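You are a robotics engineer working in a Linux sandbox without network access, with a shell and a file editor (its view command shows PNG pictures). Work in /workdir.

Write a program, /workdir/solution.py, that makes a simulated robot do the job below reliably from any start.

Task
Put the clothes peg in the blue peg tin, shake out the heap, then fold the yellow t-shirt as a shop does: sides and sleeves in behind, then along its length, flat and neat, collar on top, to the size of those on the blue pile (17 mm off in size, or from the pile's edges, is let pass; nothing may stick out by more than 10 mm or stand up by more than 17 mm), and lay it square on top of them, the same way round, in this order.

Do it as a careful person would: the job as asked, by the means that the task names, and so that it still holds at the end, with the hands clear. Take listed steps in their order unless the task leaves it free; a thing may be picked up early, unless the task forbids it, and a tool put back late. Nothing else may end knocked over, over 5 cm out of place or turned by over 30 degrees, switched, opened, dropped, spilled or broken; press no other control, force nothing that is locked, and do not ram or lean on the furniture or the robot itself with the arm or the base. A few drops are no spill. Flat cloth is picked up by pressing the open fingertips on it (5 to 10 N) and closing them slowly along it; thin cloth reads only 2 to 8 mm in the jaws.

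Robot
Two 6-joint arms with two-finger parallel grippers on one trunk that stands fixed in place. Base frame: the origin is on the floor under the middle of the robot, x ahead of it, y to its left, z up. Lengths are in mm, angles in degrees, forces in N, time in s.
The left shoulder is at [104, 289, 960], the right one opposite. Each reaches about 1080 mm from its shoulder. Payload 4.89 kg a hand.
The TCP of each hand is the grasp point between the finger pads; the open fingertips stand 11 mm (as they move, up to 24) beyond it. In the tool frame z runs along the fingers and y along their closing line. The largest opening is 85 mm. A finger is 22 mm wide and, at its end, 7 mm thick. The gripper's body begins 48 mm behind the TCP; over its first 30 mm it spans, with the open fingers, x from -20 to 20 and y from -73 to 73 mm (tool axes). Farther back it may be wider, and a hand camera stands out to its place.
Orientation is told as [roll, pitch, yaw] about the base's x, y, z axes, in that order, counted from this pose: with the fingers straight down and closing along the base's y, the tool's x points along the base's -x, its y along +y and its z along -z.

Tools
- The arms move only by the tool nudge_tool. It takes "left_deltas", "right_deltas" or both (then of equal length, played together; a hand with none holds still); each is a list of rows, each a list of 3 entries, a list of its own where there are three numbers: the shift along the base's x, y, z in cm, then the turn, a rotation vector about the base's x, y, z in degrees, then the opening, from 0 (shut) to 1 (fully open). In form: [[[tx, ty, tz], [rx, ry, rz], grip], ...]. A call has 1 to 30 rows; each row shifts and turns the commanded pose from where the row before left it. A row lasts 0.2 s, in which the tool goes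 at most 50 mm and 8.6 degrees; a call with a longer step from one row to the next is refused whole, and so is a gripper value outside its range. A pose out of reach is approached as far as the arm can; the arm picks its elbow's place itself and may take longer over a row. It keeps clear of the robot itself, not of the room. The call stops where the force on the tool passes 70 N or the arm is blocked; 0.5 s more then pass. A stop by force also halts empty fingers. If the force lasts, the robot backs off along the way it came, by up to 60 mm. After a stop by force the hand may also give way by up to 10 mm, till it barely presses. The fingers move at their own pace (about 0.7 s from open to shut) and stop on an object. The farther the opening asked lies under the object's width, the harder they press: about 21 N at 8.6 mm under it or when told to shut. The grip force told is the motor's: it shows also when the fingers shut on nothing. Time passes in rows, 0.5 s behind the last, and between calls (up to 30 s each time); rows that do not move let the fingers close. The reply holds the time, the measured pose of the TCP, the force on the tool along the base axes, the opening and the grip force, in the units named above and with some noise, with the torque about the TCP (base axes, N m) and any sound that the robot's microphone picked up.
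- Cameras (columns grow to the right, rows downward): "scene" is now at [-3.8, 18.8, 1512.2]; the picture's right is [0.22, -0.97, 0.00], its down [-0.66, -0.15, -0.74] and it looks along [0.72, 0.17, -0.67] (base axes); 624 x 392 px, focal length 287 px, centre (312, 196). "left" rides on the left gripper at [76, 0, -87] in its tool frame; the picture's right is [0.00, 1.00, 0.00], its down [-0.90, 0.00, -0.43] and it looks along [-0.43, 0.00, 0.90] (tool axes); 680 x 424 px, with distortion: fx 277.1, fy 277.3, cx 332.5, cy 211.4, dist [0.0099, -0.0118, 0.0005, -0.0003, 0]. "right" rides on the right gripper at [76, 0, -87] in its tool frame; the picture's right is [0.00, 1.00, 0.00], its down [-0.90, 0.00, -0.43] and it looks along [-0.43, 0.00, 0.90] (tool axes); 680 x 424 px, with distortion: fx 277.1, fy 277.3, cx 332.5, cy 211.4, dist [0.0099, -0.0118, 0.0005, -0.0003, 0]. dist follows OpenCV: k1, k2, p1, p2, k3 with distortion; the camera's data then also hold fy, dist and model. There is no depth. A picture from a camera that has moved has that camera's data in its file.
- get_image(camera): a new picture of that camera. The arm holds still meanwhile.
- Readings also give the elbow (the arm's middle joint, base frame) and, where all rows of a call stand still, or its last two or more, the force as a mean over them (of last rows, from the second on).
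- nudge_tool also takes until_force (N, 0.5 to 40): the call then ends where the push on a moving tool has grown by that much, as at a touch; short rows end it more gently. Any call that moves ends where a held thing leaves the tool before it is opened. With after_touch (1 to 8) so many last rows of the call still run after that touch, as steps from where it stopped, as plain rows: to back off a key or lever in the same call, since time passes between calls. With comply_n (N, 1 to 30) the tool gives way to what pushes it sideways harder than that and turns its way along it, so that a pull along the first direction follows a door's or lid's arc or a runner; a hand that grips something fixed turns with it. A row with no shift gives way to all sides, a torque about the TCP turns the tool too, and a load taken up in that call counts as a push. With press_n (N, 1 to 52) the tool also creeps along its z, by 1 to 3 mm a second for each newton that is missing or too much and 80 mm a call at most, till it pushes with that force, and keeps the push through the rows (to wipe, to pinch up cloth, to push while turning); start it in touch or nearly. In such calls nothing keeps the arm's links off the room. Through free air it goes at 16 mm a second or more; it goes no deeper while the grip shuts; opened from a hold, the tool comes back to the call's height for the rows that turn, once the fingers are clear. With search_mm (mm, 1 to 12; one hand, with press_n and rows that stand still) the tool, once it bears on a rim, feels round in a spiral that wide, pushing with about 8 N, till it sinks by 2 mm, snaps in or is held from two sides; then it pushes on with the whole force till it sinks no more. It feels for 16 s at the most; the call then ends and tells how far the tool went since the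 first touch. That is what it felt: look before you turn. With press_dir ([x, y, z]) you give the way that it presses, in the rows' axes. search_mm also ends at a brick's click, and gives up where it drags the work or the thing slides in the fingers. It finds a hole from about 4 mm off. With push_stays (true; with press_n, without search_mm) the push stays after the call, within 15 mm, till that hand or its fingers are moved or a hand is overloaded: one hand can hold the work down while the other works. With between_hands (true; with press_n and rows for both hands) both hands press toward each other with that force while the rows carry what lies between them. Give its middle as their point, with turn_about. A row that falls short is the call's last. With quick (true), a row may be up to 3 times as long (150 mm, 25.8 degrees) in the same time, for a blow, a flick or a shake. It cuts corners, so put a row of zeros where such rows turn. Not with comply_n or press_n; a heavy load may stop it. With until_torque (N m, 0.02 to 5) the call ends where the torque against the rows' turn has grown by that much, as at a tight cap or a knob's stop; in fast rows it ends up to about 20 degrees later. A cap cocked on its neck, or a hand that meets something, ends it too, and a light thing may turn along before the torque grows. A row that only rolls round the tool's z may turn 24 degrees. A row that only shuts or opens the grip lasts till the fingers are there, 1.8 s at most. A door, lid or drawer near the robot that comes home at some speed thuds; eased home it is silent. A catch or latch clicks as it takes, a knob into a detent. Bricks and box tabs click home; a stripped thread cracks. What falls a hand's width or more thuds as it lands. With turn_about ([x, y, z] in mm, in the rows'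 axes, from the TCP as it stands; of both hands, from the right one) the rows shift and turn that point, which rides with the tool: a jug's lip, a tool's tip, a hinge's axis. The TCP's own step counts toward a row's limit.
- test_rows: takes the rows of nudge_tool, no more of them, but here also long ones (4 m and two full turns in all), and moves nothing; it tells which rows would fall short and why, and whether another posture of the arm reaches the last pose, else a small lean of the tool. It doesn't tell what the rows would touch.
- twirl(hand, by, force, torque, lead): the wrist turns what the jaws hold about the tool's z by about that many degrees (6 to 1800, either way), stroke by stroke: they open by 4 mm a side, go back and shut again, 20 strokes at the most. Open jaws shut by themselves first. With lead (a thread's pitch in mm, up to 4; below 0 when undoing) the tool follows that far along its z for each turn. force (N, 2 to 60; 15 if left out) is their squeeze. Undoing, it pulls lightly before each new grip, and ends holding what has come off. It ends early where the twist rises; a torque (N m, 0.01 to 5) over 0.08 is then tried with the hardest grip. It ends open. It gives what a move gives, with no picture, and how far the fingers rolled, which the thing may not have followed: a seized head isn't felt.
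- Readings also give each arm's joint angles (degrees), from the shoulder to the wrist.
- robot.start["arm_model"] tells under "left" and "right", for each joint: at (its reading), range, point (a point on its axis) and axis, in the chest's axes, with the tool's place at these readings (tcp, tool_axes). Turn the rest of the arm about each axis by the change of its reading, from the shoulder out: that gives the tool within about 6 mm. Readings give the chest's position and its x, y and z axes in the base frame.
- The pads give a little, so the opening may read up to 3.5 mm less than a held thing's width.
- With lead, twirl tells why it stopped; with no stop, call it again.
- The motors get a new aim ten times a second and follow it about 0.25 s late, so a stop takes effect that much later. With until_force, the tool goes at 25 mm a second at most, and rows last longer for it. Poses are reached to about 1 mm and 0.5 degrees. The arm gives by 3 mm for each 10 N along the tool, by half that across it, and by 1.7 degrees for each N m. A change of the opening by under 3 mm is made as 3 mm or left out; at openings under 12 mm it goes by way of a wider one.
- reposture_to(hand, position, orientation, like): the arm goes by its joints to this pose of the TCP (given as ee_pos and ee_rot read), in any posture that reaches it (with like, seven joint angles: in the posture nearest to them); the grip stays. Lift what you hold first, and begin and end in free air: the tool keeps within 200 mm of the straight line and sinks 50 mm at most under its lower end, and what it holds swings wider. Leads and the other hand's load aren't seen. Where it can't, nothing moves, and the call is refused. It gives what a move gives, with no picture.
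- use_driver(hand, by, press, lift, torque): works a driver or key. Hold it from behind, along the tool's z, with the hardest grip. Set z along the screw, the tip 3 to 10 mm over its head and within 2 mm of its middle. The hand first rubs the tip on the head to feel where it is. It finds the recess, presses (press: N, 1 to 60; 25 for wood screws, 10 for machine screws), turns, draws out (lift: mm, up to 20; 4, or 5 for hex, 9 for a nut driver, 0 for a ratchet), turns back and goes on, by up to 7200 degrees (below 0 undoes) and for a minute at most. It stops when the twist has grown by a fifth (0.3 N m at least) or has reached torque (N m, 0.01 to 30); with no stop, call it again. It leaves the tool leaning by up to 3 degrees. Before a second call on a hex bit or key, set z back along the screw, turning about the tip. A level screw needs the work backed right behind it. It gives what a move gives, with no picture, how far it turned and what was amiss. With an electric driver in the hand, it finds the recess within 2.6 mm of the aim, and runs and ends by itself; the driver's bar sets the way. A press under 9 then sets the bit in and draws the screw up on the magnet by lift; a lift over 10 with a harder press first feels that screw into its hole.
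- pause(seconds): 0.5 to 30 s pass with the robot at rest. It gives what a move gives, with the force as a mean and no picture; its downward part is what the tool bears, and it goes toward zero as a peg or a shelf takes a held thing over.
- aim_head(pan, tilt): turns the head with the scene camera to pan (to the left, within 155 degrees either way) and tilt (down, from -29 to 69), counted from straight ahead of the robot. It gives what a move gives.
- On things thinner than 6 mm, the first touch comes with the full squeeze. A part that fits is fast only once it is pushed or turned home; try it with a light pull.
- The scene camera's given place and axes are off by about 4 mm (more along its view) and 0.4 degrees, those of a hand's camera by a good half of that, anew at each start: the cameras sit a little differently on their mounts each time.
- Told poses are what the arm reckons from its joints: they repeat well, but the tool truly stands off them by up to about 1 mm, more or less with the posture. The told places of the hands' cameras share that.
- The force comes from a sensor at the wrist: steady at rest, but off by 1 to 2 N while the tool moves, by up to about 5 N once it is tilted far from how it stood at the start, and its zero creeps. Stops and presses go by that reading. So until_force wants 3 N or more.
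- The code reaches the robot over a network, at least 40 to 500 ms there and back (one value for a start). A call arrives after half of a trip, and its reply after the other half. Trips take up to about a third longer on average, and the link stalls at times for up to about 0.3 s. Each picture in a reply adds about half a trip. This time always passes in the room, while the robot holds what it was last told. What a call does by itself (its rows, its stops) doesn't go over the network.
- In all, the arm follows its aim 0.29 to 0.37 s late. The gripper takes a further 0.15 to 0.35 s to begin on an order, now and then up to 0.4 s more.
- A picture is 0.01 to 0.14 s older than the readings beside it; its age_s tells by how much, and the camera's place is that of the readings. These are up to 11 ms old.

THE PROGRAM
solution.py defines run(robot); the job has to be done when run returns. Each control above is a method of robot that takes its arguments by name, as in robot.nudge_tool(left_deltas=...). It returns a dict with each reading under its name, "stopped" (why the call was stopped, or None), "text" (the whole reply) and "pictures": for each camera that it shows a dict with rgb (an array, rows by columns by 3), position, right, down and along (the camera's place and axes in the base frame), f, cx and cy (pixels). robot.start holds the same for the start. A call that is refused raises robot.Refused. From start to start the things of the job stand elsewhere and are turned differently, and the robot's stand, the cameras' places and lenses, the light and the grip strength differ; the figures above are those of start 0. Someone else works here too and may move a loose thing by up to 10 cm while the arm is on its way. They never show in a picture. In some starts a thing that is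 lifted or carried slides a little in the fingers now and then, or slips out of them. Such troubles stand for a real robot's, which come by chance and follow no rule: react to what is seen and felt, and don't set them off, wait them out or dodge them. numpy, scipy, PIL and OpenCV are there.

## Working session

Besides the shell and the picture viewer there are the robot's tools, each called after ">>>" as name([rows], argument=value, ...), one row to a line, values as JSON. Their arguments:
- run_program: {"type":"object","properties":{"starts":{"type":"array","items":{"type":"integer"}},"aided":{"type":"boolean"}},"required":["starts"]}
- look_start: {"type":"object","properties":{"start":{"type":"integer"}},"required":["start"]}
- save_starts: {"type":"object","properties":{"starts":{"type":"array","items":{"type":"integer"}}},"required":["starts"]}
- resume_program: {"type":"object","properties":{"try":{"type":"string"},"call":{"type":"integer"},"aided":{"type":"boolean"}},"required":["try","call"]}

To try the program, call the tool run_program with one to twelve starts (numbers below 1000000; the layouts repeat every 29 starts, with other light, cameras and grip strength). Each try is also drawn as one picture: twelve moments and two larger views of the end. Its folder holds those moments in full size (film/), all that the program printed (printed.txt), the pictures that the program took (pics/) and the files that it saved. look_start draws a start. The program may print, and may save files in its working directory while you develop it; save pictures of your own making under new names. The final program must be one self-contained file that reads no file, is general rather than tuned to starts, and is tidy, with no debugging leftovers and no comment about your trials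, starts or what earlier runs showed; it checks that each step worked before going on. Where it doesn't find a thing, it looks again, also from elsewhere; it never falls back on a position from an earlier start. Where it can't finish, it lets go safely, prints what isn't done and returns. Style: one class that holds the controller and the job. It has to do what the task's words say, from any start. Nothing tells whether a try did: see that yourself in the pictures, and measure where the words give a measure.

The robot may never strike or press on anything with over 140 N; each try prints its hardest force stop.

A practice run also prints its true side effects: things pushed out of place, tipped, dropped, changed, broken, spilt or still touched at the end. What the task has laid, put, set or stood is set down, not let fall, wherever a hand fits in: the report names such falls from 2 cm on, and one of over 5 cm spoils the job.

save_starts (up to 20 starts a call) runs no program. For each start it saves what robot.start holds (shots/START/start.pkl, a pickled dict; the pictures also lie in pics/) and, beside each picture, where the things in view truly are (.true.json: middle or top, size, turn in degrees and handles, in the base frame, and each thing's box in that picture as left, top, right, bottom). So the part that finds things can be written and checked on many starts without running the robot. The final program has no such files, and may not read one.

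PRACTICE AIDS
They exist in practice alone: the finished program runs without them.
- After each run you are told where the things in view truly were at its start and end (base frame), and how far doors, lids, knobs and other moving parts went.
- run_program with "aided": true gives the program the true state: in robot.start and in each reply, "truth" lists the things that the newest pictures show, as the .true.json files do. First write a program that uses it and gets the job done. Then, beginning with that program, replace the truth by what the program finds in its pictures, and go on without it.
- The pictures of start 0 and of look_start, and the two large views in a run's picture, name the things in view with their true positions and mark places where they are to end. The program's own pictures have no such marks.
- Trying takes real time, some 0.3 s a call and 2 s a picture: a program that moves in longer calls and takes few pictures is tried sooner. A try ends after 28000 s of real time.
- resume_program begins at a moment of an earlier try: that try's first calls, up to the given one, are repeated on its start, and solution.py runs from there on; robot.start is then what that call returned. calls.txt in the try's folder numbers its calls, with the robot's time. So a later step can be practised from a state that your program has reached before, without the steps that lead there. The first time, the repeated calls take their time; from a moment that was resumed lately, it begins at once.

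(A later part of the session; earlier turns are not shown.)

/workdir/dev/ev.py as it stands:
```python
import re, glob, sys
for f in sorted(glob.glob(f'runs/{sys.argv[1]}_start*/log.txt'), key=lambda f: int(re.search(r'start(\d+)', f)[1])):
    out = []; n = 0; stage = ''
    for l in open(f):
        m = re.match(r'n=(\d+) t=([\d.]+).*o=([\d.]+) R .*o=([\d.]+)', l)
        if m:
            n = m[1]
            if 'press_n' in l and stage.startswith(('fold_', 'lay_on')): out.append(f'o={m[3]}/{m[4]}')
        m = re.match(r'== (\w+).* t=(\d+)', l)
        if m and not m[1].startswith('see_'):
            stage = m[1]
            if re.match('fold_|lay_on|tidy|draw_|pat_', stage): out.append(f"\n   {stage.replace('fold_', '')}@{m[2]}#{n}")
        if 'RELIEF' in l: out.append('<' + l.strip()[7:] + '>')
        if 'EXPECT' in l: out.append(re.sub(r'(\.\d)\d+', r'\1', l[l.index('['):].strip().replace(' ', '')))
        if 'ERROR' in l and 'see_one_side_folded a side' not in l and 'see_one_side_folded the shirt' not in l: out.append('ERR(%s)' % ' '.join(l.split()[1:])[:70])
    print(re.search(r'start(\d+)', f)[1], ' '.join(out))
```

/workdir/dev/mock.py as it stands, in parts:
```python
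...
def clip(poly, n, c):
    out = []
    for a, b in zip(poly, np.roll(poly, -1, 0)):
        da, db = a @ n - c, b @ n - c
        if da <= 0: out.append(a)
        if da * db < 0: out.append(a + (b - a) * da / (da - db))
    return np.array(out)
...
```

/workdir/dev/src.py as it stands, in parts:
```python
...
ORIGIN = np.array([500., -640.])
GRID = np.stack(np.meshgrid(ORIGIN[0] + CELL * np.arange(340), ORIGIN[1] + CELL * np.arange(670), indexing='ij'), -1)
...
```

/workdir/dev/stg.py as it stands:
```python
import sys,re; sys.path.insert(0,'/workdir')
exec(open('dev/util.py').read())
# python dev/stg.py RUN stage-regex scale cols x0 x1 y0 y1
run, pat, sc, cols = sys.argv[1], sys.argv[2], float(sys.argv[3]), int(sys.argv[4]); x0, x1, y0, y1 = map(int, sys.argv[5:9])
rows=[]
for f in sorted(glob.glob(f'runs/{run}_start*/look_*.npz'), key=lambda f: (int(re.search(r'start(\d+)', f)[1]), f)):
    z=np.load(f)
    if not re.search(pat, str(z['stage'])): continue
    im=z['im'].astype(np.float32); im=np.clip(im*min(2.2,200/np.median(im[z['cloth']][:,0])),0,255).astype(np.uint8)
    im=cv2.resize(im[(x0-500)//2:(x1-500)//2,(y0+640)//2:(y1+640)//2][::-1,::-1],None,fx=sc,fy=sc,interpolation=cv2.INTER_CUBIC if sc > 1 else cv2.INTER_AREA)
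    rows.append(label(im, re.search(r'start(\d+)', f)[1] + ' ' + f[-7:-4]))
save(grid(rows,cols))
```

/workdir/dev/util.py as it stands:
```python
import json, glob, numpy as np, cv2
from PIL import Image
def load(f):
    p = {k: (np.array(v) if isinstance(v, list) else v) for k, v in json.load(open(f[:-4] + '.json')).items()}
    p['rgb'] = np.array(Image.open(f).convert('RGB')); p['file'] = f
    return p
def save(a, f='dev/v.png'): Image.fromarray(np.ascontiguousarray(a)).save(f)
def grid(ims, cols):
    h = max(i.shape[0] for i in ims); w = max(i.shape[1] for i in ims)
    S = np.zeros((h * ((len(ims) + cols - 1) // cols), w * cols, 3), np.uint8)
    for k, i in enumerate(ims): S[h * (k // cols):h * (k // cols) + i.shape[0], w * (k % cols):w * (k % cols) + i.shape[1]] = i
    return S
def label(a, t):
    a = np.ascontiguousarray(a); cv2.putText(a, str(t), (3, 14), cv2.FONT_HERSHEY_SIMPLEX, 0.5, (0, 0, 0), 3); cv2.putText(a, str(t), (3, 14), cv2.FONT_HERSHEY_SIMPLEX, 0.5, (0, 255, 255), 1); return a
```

>>> run_program(starts=[1,3,15,10,17,18,19,20,22,23,25,27], aided=true)

```text
start 1: the program ran to its end; ended at 701 s after 290 calls; force stops 0; side effects: cook tee is still touched; picture: runs/032_start1/film.png
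truly, at the start (base frame, mm): clothes peg middle [792.0, 417.0, 745.0], turned -99.0 degrees; peg tin top [920.0, 540.0, 744.0], turned -90.0 degrees; yellow t-shirt middle [813.0, 54.0, 772.0], its own corners (two of the hem, then the upper outer ends) [[734.0, 50.0, 741.0], [806.0, 59.0, 741.0], [862.0, -44.0, 741.0], [758.0, 131.0, 741.0]], the middle of its top edge [897.0, 32.0, 745.0], 20% lying open
truly, at the end (base frame, mm): clothes peg middle [919.0, 541.0, 749.0], turned -90.0 degrees; peg tin top [920.0, 540.0, 744.0], turned -90.0 degrees; yellow t-shirt middle [791.0, -364.0, 799.0], its own corners (two of the hem, then the upper outer ends) [[781.0, -472.0, 776.0], [854.0, -459.0, 783.0], [782.0, -377.0, 793.0], [749.0, -304.0, 805.0]], the middle of its top edge [921.0, -347.0, 783.0], 27% lying open; folded blue t-shirt middle [831.0, -382.0, 771.0], turned -104.0 degrees; folded blue t-shirt middle [841.0, -381.0, 750.0], turned -107.0 degrees
truly, parts that move: pizza box lid flap turns from 90 (shut) to 0 (open) degrees: 0 at the start, 0 to 0 on the way, 0 at the end; pizza box lid turns from 90 (shut) to 0 (open) degrees: 0 at the start, 0 to 0 on the way, 0 at the end; pizza box right lid wing turns from 90 (shut) to 0 (open) degrees: 0 at the start, 0 to 0 on the way, 0 at the end; pizza box left lid wing turns from 90 (shut) to 0 (open) degrees: 0 at the start, 0 to 0 on the way, 0 at the end
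FAILED lay_on_pile TimeoutError()
t=700 ehshfehhesshf

start 3: the program ran to its end; ended at 643 s after 260 calls; force stops 0; side effects: none; picture: runs/032_start3/film.png
truly, at the start (base frame, mm): clothes peg middle [861.0, 412.0, 745.0], turned -111.0 degrees; peg tin top [920.0, 540.0, 744.0], turned -90.0 degrees; yellow t-shirt middle [813.0, 54.0, 772.0], its own corners (two of the hem, then the upper outer ends) [[734.0, 50.0, 741.0], [806.0, 59.0, 741.0], [862.0, -44.0, 741.0], [758.0, 131.0, 741.0]], the middle of its top edge [897.0, 32.0, 745.0], 20% lying open
truly, at the end (base frame, mm): clothes peg middle [918.0, 541.0, 749.0], turned -90.0 degrees; peg tin top [920.0, 540.0, 744.0], turned -90.0 degrees; yellow t-shirt middle [790.0, -385.0, 795.0], its own corners (two of the hem, then the upper outer ends) [[841.0, -393.0, 783.0], [874.0, -381.0, 789.0], [844.0, -394.0, 791.0], [760.0, -330.0, 782.0]], the middle of its top edge [896.0, -314.0, 783.0], 31% lying open; folded blue t-shirt middle [806.0, -370.0, 771.0], turned -68.0 degrees; folded blue t-shirt middle [814.0, -362.0, 750.0], turned -70.0 degrees
truly, parts that move: pizza box lid flap turns from 90 (shut) to 0 (open) degrees: 0 at the start, 0 to 0 on the way, 0 at the end; pizza box lid turns from 90 (shut) to 0 (open) degrees: 0 at the start, 0 to 0 on the way, 0 at the end; pizza box right lid wing turns from 90 (shut) to 0 (open) degrees: 0 at the start, 0 to 0 on the way, 0 at the end
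Done.
t=643 ehsfehshf

start 15: the program ran to its end; ended at 703 s after 285 calls; force stops 0; side effects: cook tee is still touched; picture: runs/032_start15/film.png
truly, at the start (base frame, mm): clothes peg middle [824.0, 456.0, 745.0], turned -116.0 degrees; peg tin top [920.0, 540.0, 744.0], turned -90.0 degrees; yellow t-shirt middle [810.0, 32.0, 775.0], its own corners (two of the hem, then the upper outer ends) [[803.0, -12.0, 741.0], [783.0, 38.0, 742.0], [800.0, 148.0, 741.0], [868.0, -8.0, 741.0]], the middle of its top edge [811.0, 62.0, 796.0], 18% lying open
truly, at the end (base frame, mm): clothes peg middle [919.0, 539.0, 749.0], turned -90.0 degrees; peg tin top [920.0, 540.0, 744.0], turned -90.0 degrees; yellow t-shirt middle [661.0, 40.0, 939.0], its own corners (two of the hem, then the upper outer ends) [[591.0, 47.0, 903.0], [723.0, 5.0, 742.0], [622.0, 99.0, 741.0], [634.0, 41.0, 1098.0]], the middle of its top edge [739.0, 38.0, 921.0], 14% lying open
truly, parts that move: pizza box lid flap turns from 90 (shut) to 0 (open) degrees: 0 at the start, 0 to 0 on the way, 0 at the end; pizza box lid turns from 90 (shut) to 0 (open) degrees: 0 at the start, 0 to 0 on the way, 0 at the end; pizza box right lid wing turns from 90 (shut) to 0 (open) degrees: 0 at the start, 0 to 0 on the way, 0 at the end; pizza box left lid wing turns from 90 (shut) to 0 (open) degrees: 0 at the start, 0 to 0 on the way, 0 at the end
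FAILED let_go TimeoutError()
t=702 eehhehhshsfeehh

start 10: the program ran to its end; ended at 701 s after 306 calls; force stops 0; side effects: none; picture: runs/032_start10/film.png
truly, at the start (base frame, mm): clothes peg middle [814.0, 461.0, 745.0], turned -101.0 degrees; peg tin top [920.0, 540.0, 744.0], turned -90.0 degrees; yellow t-shirt middle [807.0, 36.0, 772.0], its own corners (two of the hem, then the upper outer ends) [[886.0, 40.0, 741.0], [814.0, 31.0, 741.0], [758.0, 134.0, 741.0], [862.0, -41.0, 741.0]], the middle of its top edge [723.0, 58.0, 745.0], 21% lying open; folded blue t-shirt middle [842.0, -242.0, 771.0], turned -68.0 degrees
truly, at the end (base frame, mm): clothes peg middle [918.0, 540.0, 749.0], turned -90.0 degrees; peg tin top [920.0, 540.0, 744.0], turned -90.0 degrees; yellow t-shirt middle [677.0, 167.0, 751.0], its own corners (two of the hem, then the upper outer ends) [[607.0, 417.0, 748.0], [809.0, 268.0, 745.0], [610.0, 3.0, 775.0], [831.0, 215.0, 743.0]], the middle of its top edge [683.0, 1.0, 742.0], 47% lying open
truly, parts that move: pizza box lid flap turns from 90 (shut) to 0 (open) degrees: 0 at the start, 0 to 0 on the way, 0 at the end; pizza box lid turns from 90 (shut) to 0 (open) degrees: 0 at the start, 0 to 0 on the way, 0 at the end; pizza box right lid wing turns from 90 (shut) to 0 (open) degrees: 0 at the start, 0 to 0 on the way, 0 at the end
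FAILED lay_by_hem TimeoutError()
t=701 eshhsfesfehhfeh

start 17: the program ran to its end; ended at 322 s after 141 calls; force stops 0; side effects: none; picture: runs/032_start17/film.png
truly, at the start (base frame, mm): clothes peg middle [933.0, 376.0, 745.0], turned -52.0 degrees; peg tin top [920.0, 540.0, 744.0], turned -90.0 degrees; yellow t-shirt middle [810.0, 32.0, 775.0], its own corners (two of the hem, then the upper outer ends) [[803.0, -12.0, 741.0], [783.0, 38.0, 742.0], [800.0, 148.0, 741.0], [868.0, -8.0, 741.0]], the middle of its top edge [811.0, 62.0, 796.0], 18% lying open; folded blue t-shirt middle [816.0, -248.0, 771.0], turned -73.0 degrees; folded blue t-shirt middle [826.0, -237.0, 750.0], turned -76.0 degrees
truly, at the end (base frame, mm): clothes peg middle [920.0, 538.0, 749.0], turned -90.0 degrees; peg tin top [920.0, 540.0, 744.0], turned -90.0 degrees; yellow t-shirt middle [802.0, -243.0, 794.0], its own corners (two of the hem, then the upper outer ends) [[855.0, -138.0, 793.0], [884.0, -239.0, 787.0], [785.0, -233.0, 787.0], [752.0, -152.0, 791.0]], the middle of its top edge [921.0, -215.0, 783.0], 30% lying open; folded blue t-shirt middle [816.0, -249.0, 771.0], turned -73.0 degrees; folded blue t-shirt middle [826.0, -237.0, 750.0], turned -76.0 degrees
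truly, parts that move: pizza box lid flap turns from 90 (shut) to 0 (open) degrees: 0 at the start, 0 to 0 on the way, 0 at the end; pizza box lid turns from 90 (shut) to 0 (open) degrees: 0 at the start, 0 to 0 on the way, 0 at the end; pizza box right lid wing turns from 90 (shut) to 0 (open) degrees: 0 at the start, 0 to 0 on the way, 0 at the end
Done.
t=322 eshf

start 18: the program ran to its end; ended at 704 s after 285 calls; force stops 0; side effects: cook tee is still touched; picture: runs/032_start18/film.png
truly, at the start (base frame, mm): clothes peg middle [842.0, 436.0, 745.0], turned -119.0 degrees; peg tin top [920.0, 540.0, 744.0], turned -90.0 degrees; yellow t-shirt middle [810.0, 32.0, 775.0], its own corners (two of the hem, then the upper outer ends) [[803.0, -12.0, 741.0], [783.0, 38.0, 742.0], [800.0, 148.0, 741.0], [868.0, -8.0, 741.0]], the middle of its top edge [811.0, 62.0, 796.0], 18% lying open
truly, at the end (base frame, mm): clothes peg middle [920.0, 538.0, 749.0], turned -90.0 degrees; peg tin top [920.0, 540.0, 744.0], turned -90.0 degrees; yellow t-shirt middle [775.0, 235.0, 748.0], its own corners (two of the hem, then the upper outer ends) [[623.0, 94.0, 744.0], [868.0, -9.0, 742.0], [1016.0, 295.0, 750.0], [582.0, 332.0, 741.0]], the middle of its top edge [786.0, 363.0, 742.0], 75% lying open; blue peg tin middle [920.0, 540.0, 755.0], turned -90.0 degrees; red napkin middle [1131.0, 476.0, 758.0], its own corners [[1149.0, 469.0, 748.0], [1183.0, 395.0, 750.0], [1109.0, 361.0, 741.0], [1029.0, 578.0, 741.0]], 33% lying open; red fry carton middle [860.0, 740.0, 752.0], turned -90.0 degrees; green fry carton middle [1020.0, 740.0, 752.0], turned -90.0 degrees
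truly, parts that move: pizza box lid flap turns from 90 (shut) to 0 (open) degrees: 0 at the start, 0 to 0 on the way, 0 at the end; pizza box lid turns from 90 (shut) to 0 (open) degrees: 0 at the start, 0 to 0 on the way, 0 at the end; pizza box right lid wing turns from 90 (shut) to 0 (open) degrees: 0 at the start, 0 to 0 on the way, 0 at the end; pizza box left lid wing turns from 90 (shut) to 0 (open) degrees: 0 at the start, 0 to 0 on the way, 0 at the end
FAILED lay_by_shoulders TimeoutError()
t=704 eshfehheshfeshs

start 19: the program ran to its end; ended at 697 s after 283 calls; force stops 0; side effects: none; picture: runs/032_start19/film.png
truly, at the start (base frame, mm): clothes peg middle [865.0, 465.0, 745.0], turned -96.0 degrees; peg tin top [920.0, 540.0, 744.0], turned -90.0 degrees; yellow t-shirt middle [807.0, 36.0, 772.0], its own corners (two of the hem, then the upper outer ends) [[886.0, 41.0, 741.0], [814.0, 32.0, 741.0], [758.0, 134.0, 741.0], [862.0, -41.0, 741.0]], the middle of its top edge [723.0, 58.0, 745.0], 21% lying open; red fry carton middle [860.0, 740.0, 752.0], turned -90.0 degrees
truly, at the end (base frame, mm): clothes peg middle [931.0, 543.0, 749.0], turned -102.0 degrees; peg tin top [928.0, 547.0, 744.0], turned -99.0 degrees; yellow t-shirt middle [766.0, -258.0, 794.0], its own corners (two of the hem, then the upper outer ends) [[848.0, -184.0, 793.0], [850.0, -227.0, 787.0], [767.0, -240.0, 799.0], [727.0, -256.0, 790.0]], the middle of its top edge [866.0, -188.0, 790.0], 26% lying open; folded blue t-shirt middle [789.0, -259.0, 771.0], turned -64.0 degrees; folded blue t-shirt middle [795.0, -254.0, 750.0], turned -66.0 degrees
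truly, parts that move: pizza box lid flap turns from 90 (shut) to 0 (open) degrees: 0 at the start, 0 to 0 on the way, 0 at the end; pizza box lid turns from 90 (shut) to 0 (open) degrees: 0 at the start, 0 to 0 on the way, 0 at the end; pizza box right lid wing turns from 90 (shut) to 0 (open) degrees: 0 at the start, 0 to 0 on the way, 0 at the end; pizza box left lid wing turns from 90 (shut) to 0 (open) degrees: 0 at the start, 0 to 0 on the way, 0 at the end
Done.
t=696 esesfeeehf

start 20: the program ran to its end; ended at 704 s after 282 calls; force stops 0; side effects: none; picture: runs/032_start20/film.png
truly, at the start (base frame, mm): clothes peg middle [799.0, 441.0, 745.0], turned -108.0 degrees; peg tin top [920.0, 540.0, 744.0], turned -90.0 degrees; yellow t-shirt middle [813.0, 55.0, 772.0], its own corners (two of the hem, then the upper outer ends) [[734.0, 50.0, 741.0], [806.0, 59.0, 741.0], [862.0, -44.0, 741.0], [758.0, 131.0, 741.0]], the middle of its top edge [897.0, 32.0, 745.0], 20% lying open; folded blue t-shirt middle [786.0, -233.0, 771.0], turned -94.0 degrees; folded blue t-shirt middle [796.0, -234.0, 750.0], turned -96.0 degrees
truly, at the end (base frame, mm): clothes peg middle [917.0, 543.0, 749.0], turned -90.0 degrees; peg tin top [920.0, 540.0, 744.0], turned -90.0 degrees; yellow t-shirt middle [779.0, 155.0, 746.0], its own corners (two of the hem, then the upper outer ends) [[931.0, 377.0, 747.0], [621.0, 377.0, 755.0], [601.0, 70.0, 741.0], [972.0, 99.0, 743.0]], the middle of its top edge [774.0, 26.0, 743.0], 85% lying open
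truly, parts that move: pizza box lid flap turns from 90 (shut) to 0 (open) degrees: 0 at the start, 0 to 0 on the way, 0 at the end; pizza box lid turns from 90 (shut) to 0 (open) degrees: 0 at the start, 0 to 0 on the way, 0 at the end; pizza box right lid wing turns from 90 (shut) to 0 (open) degrees: 0 at the start, 0 to 0 on the way, 0 at the end; pizza box left lid wing turns from 90 (shut) to 0 (open) degrees: 0 at the start, 0 to 0 on the way, 0 at the end
FAILED lay_by_hem TimeoutError()
t=702 ehsfehhshfehsh

start 22: the program ran to its end; ended at 434 s after 187 calls; force stops 0; side effects: none; picture: runs/032_start22/film.png
truly, at the start (base frame, mm): clothes peg middle [952.0, 383.0, 745.0], turned -60.0 degrees; peg tin top [920.0, 540.0, 744.0], turned -90.0 degrees; yellow t-shirt middle [807.0, 36.0, 772.0], its own corners (two of the hem, then the upper outer ends) [[886.0, 40.0, 741.0], [814.0, 31.0, 741.0], [758.0, 134.0, 741.0], [862.0, -41.0, 741.0]], the middle of its top edge [723.0, 58.0, 745.0], 21% lying open
truly, at the end (base frame, mm): clothes peg middle [918.0, 537.0, 749.0], turned -90.0 degrees; peg tin top [920.0, 540.0, 744.0], turned -90.0 degrees; yellow t-shirt middle [744.0, -385.0, 792.0], its own corners (two of the hem, then the upper outer ends) [[839.0, -344.0, 791.0], [834.0, -414.0, 790.0], [764.0, -345.0, 793.0], [678.0, -309.0, 791.0]], the middle of its top edge [859.0, -366.0, 783.0], 30% lying open; folded blue t-shirt middle [759.0, -389.0, 771.0], turned -80.0 degrees; folded blue t-shirt middle [770.0, -377.0, 750.0], turned -83.0 degrees
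truly, parts that move: pizza box lid flap turns from 90 (shut) to 0 (open) degrees: 0 at the start, 0 to 0 on the way, 0 at the end; pizza box lid turns from 90 (shut) to 0 (open) degrees: 0 at the start, 0 to 0 on the way, 0 at the end; pizza box right lid wing turns from 90 (shut) to 0 (open) degrees: 0 at the start, 0 to 0 on the way, 0 at the end; pizza box left lid wing turns from 90 (shut) to 0 (open) degrees: 0 at the start, 0 to 0 on the way, 0 at the end
Done.
t=434 eshhshf

start 23: the program ran to its end; ended at 702 s after 334 calls; force stops 0; side effects: cook tee is still touched; picture: runs/032_start23/film.png
truly, at the start (base frame, mm): clothes peg middle [912.0, 443.0, 745.0], turned -115.0 degrees; peg tin top [920.0, 540.0, 744.0], turned -90.0 degrees; yellow t-shirt middle [810.0, 32.0, 775.0], its own corners (two of the hem, then the upper outer ends) [[803.0, -12.0, 741.0], [783.0, 38.0, 742.0], [800.0, 148.0, 741.0], [868.0, -8.0, 741.0]], the middle of its top edge [811.0, 62.0, 796.0], 18% lying open
truly, at the end (base frame, mm): clothes peg middle [919.0, 540.0, 749.0], turned -90.0 degrees; peg tin top [920.0, 540.0, 744.0], turned -90.0 degrees; yellow t-shirt middle [658.0, 53.0, 920.0], its own corners (two of the hem, then the upper outer ends) [[620.0, 37.0, 1130.0], [673.0, -14.0, 924.0], [630.0, 116.0, 741.0], [651.0, -24.0, 870.0]], the middle of its top edge [670.0, 22.0, 762.0], 11% lying open
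truly, parts that move: pizza box lid flap turns from 90 (shut) to 0 (open) degrees: 0 at the start, 0 to 0 on the way, 0 at the end; pizza box lid turns from 90 (shut) to 0 (open) degrees: 0 at the start, 0 to 0 on the way, 0 at the end; pizza box right lid wing turns from 90 (shut) to 0 (open) degrees: 0 at the start, 0 to 0 on the way, 0 at the end; pizza box left lid wing turns from 90 (shut) to 0 (open) degrees: 0 at the start, 0 to 0 on the way, 0 at the end
FAILED let_go TimeoutError()
t=701 eheehheehhehheehhehhehheeeeeeeeeeeeeeeeeeeeeeeee

start 25: the program ran to its end; ended at 459 s after 205 calls; force stops 0; side effects: none; picture: runs/032_start25/film.png
truly, at the start (base frame, mm): clothes peg middle [820.0, 407.0, 745.0], turned -90.0 degrees; peg tin top [920.0, 540.0, 744.0], turned -90.0 degrees; yellow t-shirt middle [810.0, 58.0, 775.0], its own corners (two of the hem, then the upper outer ends) [[817.0, 102.0, 741.0], [837.0, 52.0, 742.0], [820.0, -58.0, 741.0], [752.0, 98.0, 741.0]], the middle of its top edge [809.0, 29.0, 796.0], 18% lying open
truly, at the end (base frame, mm): clothes peg middle [920.0, 540.0, 749.0], turned -90.0 degrees; peg tin top [920.0, 540.0, 744.0], turned -90.0 degrees; yellow t-shirt middle [787.0, -354.0, 792.0], its own corners (two of the hem, then the upper outer ends) [[860.0, -307.0, 792.0], [861.0, -370.0, 791.0], [825.0, -302.0, 797.0], [818.0, -317.0, 791.0]], the middle of its top edge [906.0, -331.0, 783.0], 30% lying open; folded blue t-shirt middle [798.0, -354.0, 771.0], turned -81.0 degrees; folded blue t-shirt middle [809.0, -343.0, 750.0], turned -84.0 degrees
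truly, parts that move: pizza box lid flap turns from 90 (shut) to 0 (open) degrees: 0 at the start, 0 to 0 on the way, 0 at the end; pizza box lid turns from 90 (shut) to 0 (open) degrees: 0 at the start, 0 to 0 on the way, 0 at the end; pizza box right lid wing turns from 90 (shut) to 0 (open) degrees: 0 at the start, 0 to 0 on the way, 0 at the end; pizza box left lid wing turns from 90 (shut) to 0 (open) degrees: 0 at the start, 0 to 0 on the way, 0 at the end
Done.
t=458 eehshshsf

start 27: the program ran to its end; ended at 701 s after 302 calls; force stops 0; side effects: cook tee is still touched; picture: runs/032_start27/film.png
truly, at the start (base frame, mm): clothes peg middle [856.0, 440.0, 745.0], turned -51.0 degrees; peg tin top [920.0, 540.0, 744.0], turned -90.0 degrees; yellow t-shirt middle [807.0, 36.0, 772.0], its own corners (two of the hem, then the upper outer ends) [[886.0, 40.0, 741.0], [814.0, 31.0, 741.0], [758.0, 134.0, 741.0], [862.0, -41.0, 741.0]], the middle of its top edge [723.0, 58.0, 745.0], 21% lying open
truly, at the end (base frame, mm): clothes peg middle [919.0, 539.0, 749.0], turned -90.0 degrees; peg tin top [920.0, 540.0, 744.0], turned -90.0 degrees; yellow t-shirt middle [838.0, 143.0, 1059.0], its own corners (two of the hem, then the upper outer ends) [[815.0, -51.0, 993.0], [840.0, -17.0, 957.0], [835.0, 267.0, 1141.0], [840.0, 204.0, 961.0]], the middle of its top edge [824.0, 349.0, 1095.0], 19% lying open; blue peg tin middle [920.0, 540.0, 755.0], turned -90.0 degrees; folded blue t-shirt middle [814.0, -367.0, 771.0], turned -83.0 degrees; folded blue t-shirt middle [825.0, -358.0, 750.0], turned -85.0 degrees
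truly, parts that move: pizza box lid flap turns from 90 (shut) to 0 (open) degrees: 0 at the start, 0 to 0 on the way, 0 at the end; pizza box lid turns from 90 (shut) to 0 (open) degrees: 0 at the start, 0 to 0 on the way, 0 at the end; pizza box right lid wing turns from 90 (shut) to 0 (open) degrees: 0 at the start, 0 to 0 on the way, 0 at the end; pizza box left lid wing turns from 90 (shut) to 0 (open) degrees: 0 at the start, 0 to 0 on the way, 0 at the end
FAILED shake_out TimeoutError()
t=700 eshsfehshsfehhe
```

```bash
cd /workdir; python dev/ev.py 032 | cut -c1-420
```

```text
1 
   first_side@174#78 o=3.9/3.6 [8.0,(-5.5,1.5)] [(155.5,159.5),247.9] 
   second_side@207#92 o=2.8/2.8 [16.5,(-10.5,1.0),(-6.0,2.5)] 
   length@223#99 [-0.5,-0.4] [1.9,0.5,-3.7] 
   lay_on_pile@254#112 o=4.8/5.6 
   tidy_up@279#124 [3.5,-17.1] ERR(see_packet the folded shirt is off in size) ERR(tidy_up the folded shirt is off in size) 
   first_side@590#248 o=3.9/4.8 [5.0,(-2.5,3.5)] [(156.5,162.0),255.8] 
   second_side@627#261 o=3.1/3.6 [10.5,(-9.0,0.5),(-10.5,-1.5)] 
   length@647#268 [-2.5,-2.4] [5.3,0.3,5.8] 
   lay_on_pile@680#281 o=4.8/3.9
3 
   first_side@156#65 o=4.0/3.6 [4.5,(-3.5,3.5)] [(160.5,164.0),243.8] 
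   second_side@194#78 o=3.2/4.8 [3.0,(-4.0,1.0),(-1.5,1.5)] 
   length@214#85 [10.5,1.4] [3.3,1.7,-9.8] 
   lay_on_pile@247#98 o=3.6/6.4 
   tidy_up@272#108 [20.0,0.4] ERR(see_packet the folded shirt is off in size) ERR(tidy_up the folded shirt is off in size) 
   first_side@456#183 o=3.6/4.4 [6.5,(-0.5,3.5)] [(145.0,152.5),247.9] 
   second_side@494#196 o=2.8/2.4 [11.5,(-7.0,1.5),(-14.5,1.0)] 
   length@511#203 [1.5,0.9] [3.0,1.2,-3.3] 
   lay_on_pile@544#216 o=5.6/7.6 
   tidy_up@570#226 [3.5,-1.9] [5.0,8.0,-7.7] <med 25 rise 21 sure 0.57> 
   pat_down@580#232 [2.0,1.1] [6.3,6.4,-7.1] 
   draw_square@598#237 [8.5,1.0] [8.1,4.9,3.2] <med 24 rise 16 sure 0.61> 
   pat_down@613#247 [7.5,1.8] [9.1,3.6,0.9] <med 24 rise 12 sure 0.62> [6.6] [12.0]
10 
   first_side@207#89 o=4.0/3.5 [7.0,(-4.0,1.5)] [(162.5,166.5),249.8] 
   second_side@244#102 o=4.0/2.4 [11.0,(-6.5,-0.5),(-5.5,3.0)] 
   length@263#109 ERR(fold_length something slipped out of the fingers) ERR(see_strip the shirt does not lie face down across the table) 
   first_side@368#156 o=7.2/3.5 [18.0,(-1.5,2.0)] [(159.0,166.0),247.8] 
   second_side@402#169 o=3.2/2.9 [19.0,(-4.5,-0.5),(-4.0,1.0)] 
   length@419#176 [1.5,-0.3] [7.3,0.7,1.2] 
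   lay_on_pile@448#189 o=4.5/4.0 
   tidy_up@467#198 [12.5,-9.3] [11.1,4.0,-1.5] ERR(see_packet the folded shirt is not neat) ERR(tidy_up the folded shirt is not neat) 
   first_side@599#260 o=4.8/4.0 [7.5,(-7.5,2.0)] [(148.0,155.5),249.2] 
   second_side@636#274 o=4.0/3.5 [25.0,(-14.0,-0.5),(-11.5,2.0)] ERR(see_strip a side is not folded straight)
15 
   first_side@460#187 o=4.0/5.2 [11.0,(-5.5,2.0)] [(153.5,158.0),242.7] 
   second_side@498#201 o=3.6/2.8 [12.5,(-9.0,-1.5),(-5.5,0.0)] 
   length@519#208 [14.0,-7.8] [5.2,0.2,-2.1] 
   lay_on_pile@553#221 o=4.8/2.8 
   tidy_up@580#233 ERR(see_packet the shirt is not folded with its front on top) ERR(tidy_up the shirt is not folded with its front on top) ERR(lay_by_hem the cloth is out of reach) ERR(lay_by_hem the cloth is out of reach)
17 
   first_side@146#63 o=4.3/3.6 [9.0,(-3.5,1.5)] [(148.0,150.0),237.5] 
   second_side@181#77 o=5.2/2.3 [14.0,(-15.0,-3.0),(-14.5,2.5)] 
   length@201#84 [-10.5,-2.5] [3.4,1.9,-3.7] 
   lay_on_pile@231#97 o=6.5/5.6 
   tidy_up@252#106 [0.0,-2.2] [3.3,3.3,-6.0] <med 22 rise 18 sure 0.56> 
   pat_down@261#112 [2.0,-1.1] [3.3,2.3,-8.7] 
   draw_square@282#118 [7.5,-3.2] [4.4,2.5,-14.6] <med 22 rise 14 sure 0.59> 
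   pat_down@295#128 [6.5,-0.0] [4.6,3.0,-12.6] <med 19 rise 12 sure 0.61> [8.1] [12.0]
18 
   first_side@146#64 o=4.0/4.4 [6.0,(-2.5,3.0)] [(128.0,141.0),236.2] ERR(see_one_side_folded the open side does not lie flat) 
   first_side@418#170 o=4.0/6.0 [5.0,(-2.5,1.5)] [(154.0,157.5),232.2] 
   second_side@454#183 o=3.2/4.0 [14.0,(-6.0,0.5),(-4.5,8.0)] 
   length@474#190 [1.5,-2.6] [5.0,4.1,-8.5] 
   lay_on_pile@506#203 o=5.2/4.4 
   tidy_up@525#212 [14.0,-3.2] [4.0,4.3,-6.4] <med 26 rise 20 sure 0.55> 
   pat_down@535#218 [16.0,-2.5] ERR(see_packet the folded shirt is off in size) ERR(tidy_up the folded shirt is off in size) ERR(lay_by_hem the cloth is out of reach)
19 
   first_side@216#88 o=4.0/5.1 [17.0,(-3.0,2.0)] [(156.0,162.5),251.6] 
   second_side@256#102 o=4.0/2.9 [14.5,(-10.0,-0.5),(-6.0,3.0)] 
   length@274#109 [4.5,-9.5] [5.9,4.6,12.0] 
   lay_on_pile@309#122 o=4.5/2.4 
   tidy_up@330#131 [0.5,-18.6] ERR(see_packet the folded shirt is off in size) ERR(tidy_up the folded shirt is off in size) 
   first_side@521#208 o=3.2/4.5 [11.5,(-4.5,1.0)] [(153.0,159.5),252.9] 
   second_side@559#222 o=3.2/3.2 [15.0,(-11.0,-3.5),(-7.5,-2.5)] 
   length@579#229 [-8.5,2.9] [3.2,1.0,2.0] 
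   lay_on_pile@612#242 o=6.4/4.5 
   tidy_up@633#252 [-5.5,2.7] [3.9,1.4,6.3] <med 25 rise 14 sure 0.53> 
   pat_down@642#258 [-3.5,4.9] [2.5,0.7,5.2] 
   draw_square@663#264 [-7.0,1.9] [2.5,1.0,7.6] 
   draw_square@674#270 [-8.0,0.1] [3.0,1.4,7.9] <med 22 rise 12 sure 0.52> [7.5] [12.0]
20 
   first_side@147#65 o=4.9/4.1 [2.0,(-4.5,1.0)] [(157.0,161.0),247.8] 
   second_side@186#79 o=3.2/2.0 [2.5,(-8.0,3.0),(-2.5,5.0)] 
   length@204#86 ERR(fold_length the fingers caught no cloth) [2.5,(-6.0,3.0),(-3.0,5.0)] 
   length@226#95 ERR(fold_length the fingers caught no cloth) [3.5,(-6.5,2.5),(-2.5,5.0)] 
   length@249#104 ERR(fold_length the fingers caught no cloth) 
   first_side@460#185 o=4.1/3.5 [6.0,(-2.5,1.5)] [(157.0,161.0),249.8] 
   second_side@498#198 o=3.2/2.9 [6.5,(-4.0,2.0),(-2.5,4.5)] 
   length@515#205 ERR(fold_length the fingers caught no cloth) [9.0,(-4.0,3.0),(-1.5,4.5)] 
   length@539#214 ERR(fold_length the fingers caught no cloth) [8.0,(-3.0,3.0),(-2.0,3.5)] 
   length@561#223 ERR(fold_length the fingers caught no cloth)
22 
   first_side@241#102 o=4.0/4.4 [8.0,(-4.5,1.5)] [(153.0,157.0),248.0] 
   second_side@277#115 o=3.2/4.0 [9.5,(-5.5,-1.0),(-5.0,2.5)] 
   length@297#122 [5.0,3.1] [4.8,6.0,-3.0] 
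   lay_on_pile@329#135 o=8.0/5.2 
   tidy_up@351#145 [5.0,-6.6] [6.2,3.3,-4.2] <med 19 rise 15 sure 0.58> 
   pat_down@360#151 [7.5,-1.2] [4.6,0.4,-2.3] 
   draw_square@377#156 [7.0,-3.5] [3.3,1.0,-6.1] <med 16 rise 14 sure 0.60> 
   pat_down@390#166 [7.5,-2.9] [4.5,1.0,-5.3] <med 16 rise 14 sure 0.60> 
   pat_down@410#175 [7.5,-1.8] [3.7,1.0,-4.5] <med 16 rise 12 sure 0.60> [5.8] [12.0]
23 ERR(shake_out a move was cut short: stopped in row 5 (right hand): the hel) ERR(lay_by_hem the cloth is out of reach) ERR(lay_by_hem the cloth is out of reach) ERR(shake_out the fingers caught no cloth) ERR(shake_out the fingers caught no cloth) ERR(lay_by_hem the cloth is out of reach) ERR(lay_by_hem the cloth is out of reach) ERR(shake_out the cloth is out of reach) ERR(lay_by_hem the cloth is out of reach) ERR(
25 ERR(shake_out something slipped out of the fingers) 
   first_side@284#125 o=3.2/7.7 [10.0,(-4.0,3.0)] [(159.0,161.0),244.6] 
   second_side@318#138 o=3.5/3.8 [11.0,(-6.5,2.0),(-3.0,2.0)] 
   length@336#145 [-2.5,7.2] [2.0,-0.5,-7.3] 
   lay_on_pile@367#158 o=6.4/5.1 
   tidy_up@386#168 [-1.5,7.5] [3.1,0.5,-6.0] <med 19 rise 10 sure 0.61> 
   pat_down@394#174 [-0.5,10.9] [2.8,0.8,-4.1] <med 16 rise 10 sure 0.64> 
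   pat_down@416#184 [0.0,10.9] [3.4,0.6,-4.5] <med 14 rise 10 sure 0.65> 
   pat_down@437#193 [0.0,11.8] [3.0,1.0,-3.8] <med 16 rise 10 sure 0.65> [2.4] [10.5]
27 
   first_side@175#79 o=4.1/4.1 [3.5,(-2.5,2.0)] [(155.0,158.5),240.8] 
   second_side@206#93 o=4.1/2.9 [6.0,(-5.5,3.0),(-3.5,3.0)] 
   length@224#100 ERR(see_packet the shirt is not folded with its front on top) 
   first_side@432#190 o=3.5/4.9 [3.0,(-3.5,2.5)] [(164.0,168.0),256.7] 
   second_side@467#203 o=2.9/3.5 [8.0,(-4.5,2.0),(-3.0,1.0)] 
   length@488#210 [8.0,-3.7] [6.3,5.3,6.2] 
   lay_on_pile@520#223 o=4.9/3.5 
   tidy_up@540#233 [8.5,-13.7] [17.9,11.9,15.5] ERR(see_packet the folded shirt is not neat) ERR(tidy_up the folded shirt is not neat)
```

```bash
cd /workdir; cat > dev/pk.py <<'EOF'
# packets on the table and on the pile, with truth
import sys,re; sys.path.insert(0,'/workdir')
exec(open('dev/util.py').read()); exec(open('dev/src.py').read())
rows=[]
for d in sorted(glob.glob(f'runs/{sys.argv[1]}_start*'), key=lambda f: int(re.search(r'start(\d+)', f)[1])):
    log = open(d + '/log.txt').read()
    truths = [(int(m[1]), eval(m[2])) for m in re.finditer(r"TRUTH (\d+) \{.*?\} (\{.*\})", log)]
    for f in sorted(glob.glob(d + '/look_*.npz')):
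        z=np.load(f); st = str(z['stage']); n = int(f[-7:-4])
        if not re.search(sys.argv[2], st) or n < 30: continue
        c = GRID[z['cloth']].mean(0); i, j = ((c - ORIGIN) / 2).astype(int)
        im=z['im'].astype(np.float32); im=np.clip(im*min(2.2,200/np.median(im[z['cloth']][:,0])),0,255).astype(np.uint8)
        im = np.pad(im, ((80, 80), (80, 80), (0, 0)))[i + 5:i + 165, j + 5:j + 155][::-1, ::-1]
        t = [x for k, x in truths if k <= n]
        top = t[-1]['top_z'] - (782 if c[1] < -120 else 740) if t else 0
        rows.append(label(cv2.resize(im, None, fx=float(sys.argv[3]), fy=float(sys.argv[3]), interpolation=cv2.INTER_CUBIC), f"{d.split('start')[1]} {n} {st[:4]} top {top:.0f}"))
save(grid(rows,int(sys.argv[4])))
EOF
python dev/pk.py 032 'find_pile|tidy_up' 1.5 8
```

```text
(no output)
```

View /workdir/dev/v.png

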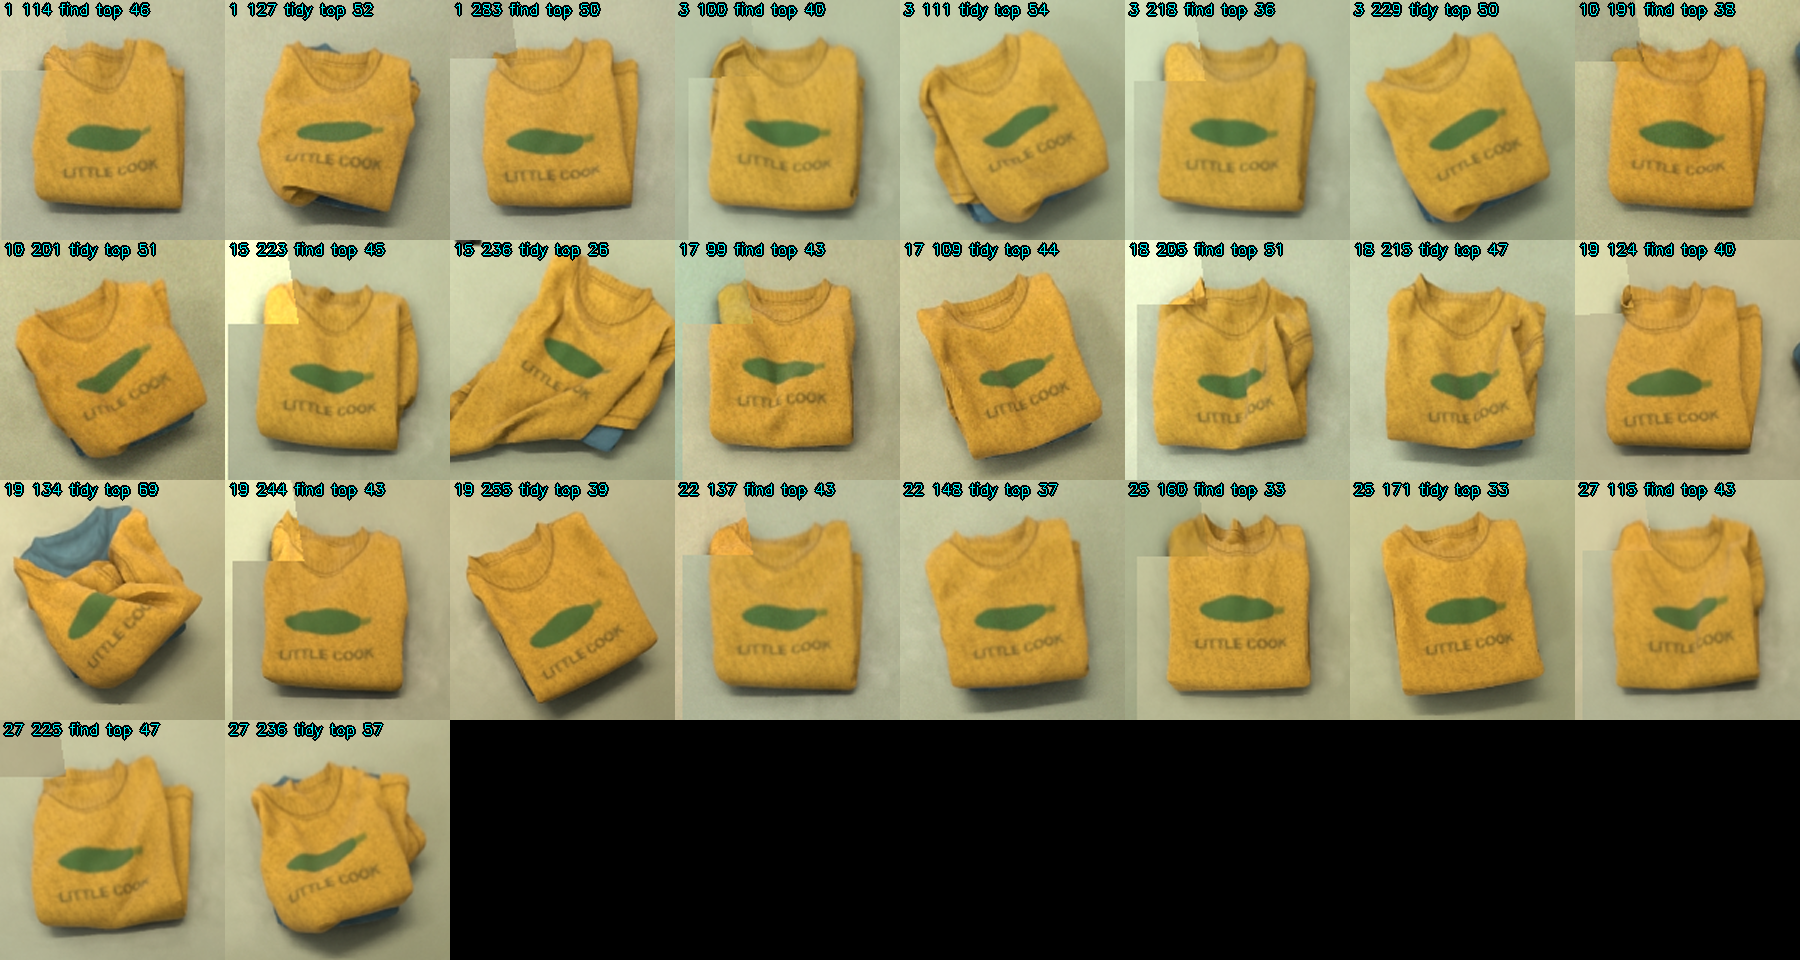

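```bash
cd /workdir; python dev/stg.py 032 'second_side' 1.1 10 500 1010 -100 200; cp dev/v.png /tmp/a.png; python dev/stg.py 026 'second_side' 1.1 10 500 1010 -100 200;  python -c "
from PIL import Image
a,b=Image.open('/tmp/a.png'),Image.open('dev/v.png'); c=Image.new('RGB',(max(a.width,b.width),a.height+b.height+10)); c.paste(a,(0,0)); c.paste(b,(0,a.height+10)); c.save('dev/v.png')"; grep -h -A4 "== see_strip \[\[1, -1" runs/032_start*/log.txt | grep TRUTH | sed "s/.*'top_z': \([0-9.]*\).*/\1/" | tr '\n' ' '; python dev/t22.py 032 | grep -v "^032"; tail -qn1 runs/032_start*/log.txt | cut -c1-50
```

```text
769.0 770.0 771.0 781.0 775.0 778.0 777.0 773.0 775.0 774.0 779.0 768.0 768.0 768.0 772.0 772.0 772.0 795.0 778.0 769.0 768.0 768.0 778.0 strip [180. 178. 174. 176. 174. 176. 176. 177. 176. 174. 170.] [4. 4. 3. 3. 3. 4. 4. 5. 6. 8. 9.]
[[180. 184. 188. 188. 190. 192. 191.   2.]
 [192. 196. 190. 180. 180. 188. 197.  12.]
 [198. 200. 196. 190. 190. 186. 206.   7.]
 [193. 200. 204. 207. 190. 184. 210.   4.]
 [176. 178. 174. 180. 182. 180. 184.   2.]
 [189. 198. 196. 188. 184. 185. 200.  -3.]
 [190. 189. 199. 200. 193. 185. 201.  18.]
 [174. 178. 184. 182. 180. 176. 185.   8.]
 [190. 202. 194. 193. 185. 185. 203.   3.]
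 [176. 186. 185. 185. 186. 188. 190.  -1.]
 [168. 202. 198. 194. 190. 190. 207.  12.]
 [192. 200. 202. 200. 194. 194. 205.  -4.]
 [186. 190. 192. 186. 186. 188. 196.   3.]]
[189. 196. 194. 188. 186. 186. 200.   3.]
39 [  3. 137.] [6. 6.]
pile [830.5, -383.9, -14.0] edge 586.84 tried ['en
pile [841.4, -242.0, 21.5] edge 587.78 tried ['end
pile [833.8, -309.5, -31.0] edge 591.07 tried ['en
pile [820.0, -243.8, 17.1] edge 592.83 tried ['end
pile [847.7, -245.5, -4.8] edge 586.87 tried ['end
pile [786.1, -257.4, 26.6] edge 587.76 tried ['end
pile [785.0, -230.4, -3.6] edge 586.11 tried ['end
pile [757.8, -390.4, 9.7] edge 588.15 tried ['ends
pile [799.3, -255.4, -16.9] edge 590.19 tried ['en
pile [798.3, -355.6, 8.5] edge 587.91 tried ['ends
pile [814.7, -367.3, 7.4] edge 588.94 tried ['ends
pile [808.6, -367.2, 22.1] edge 591.01 tried ['end
```

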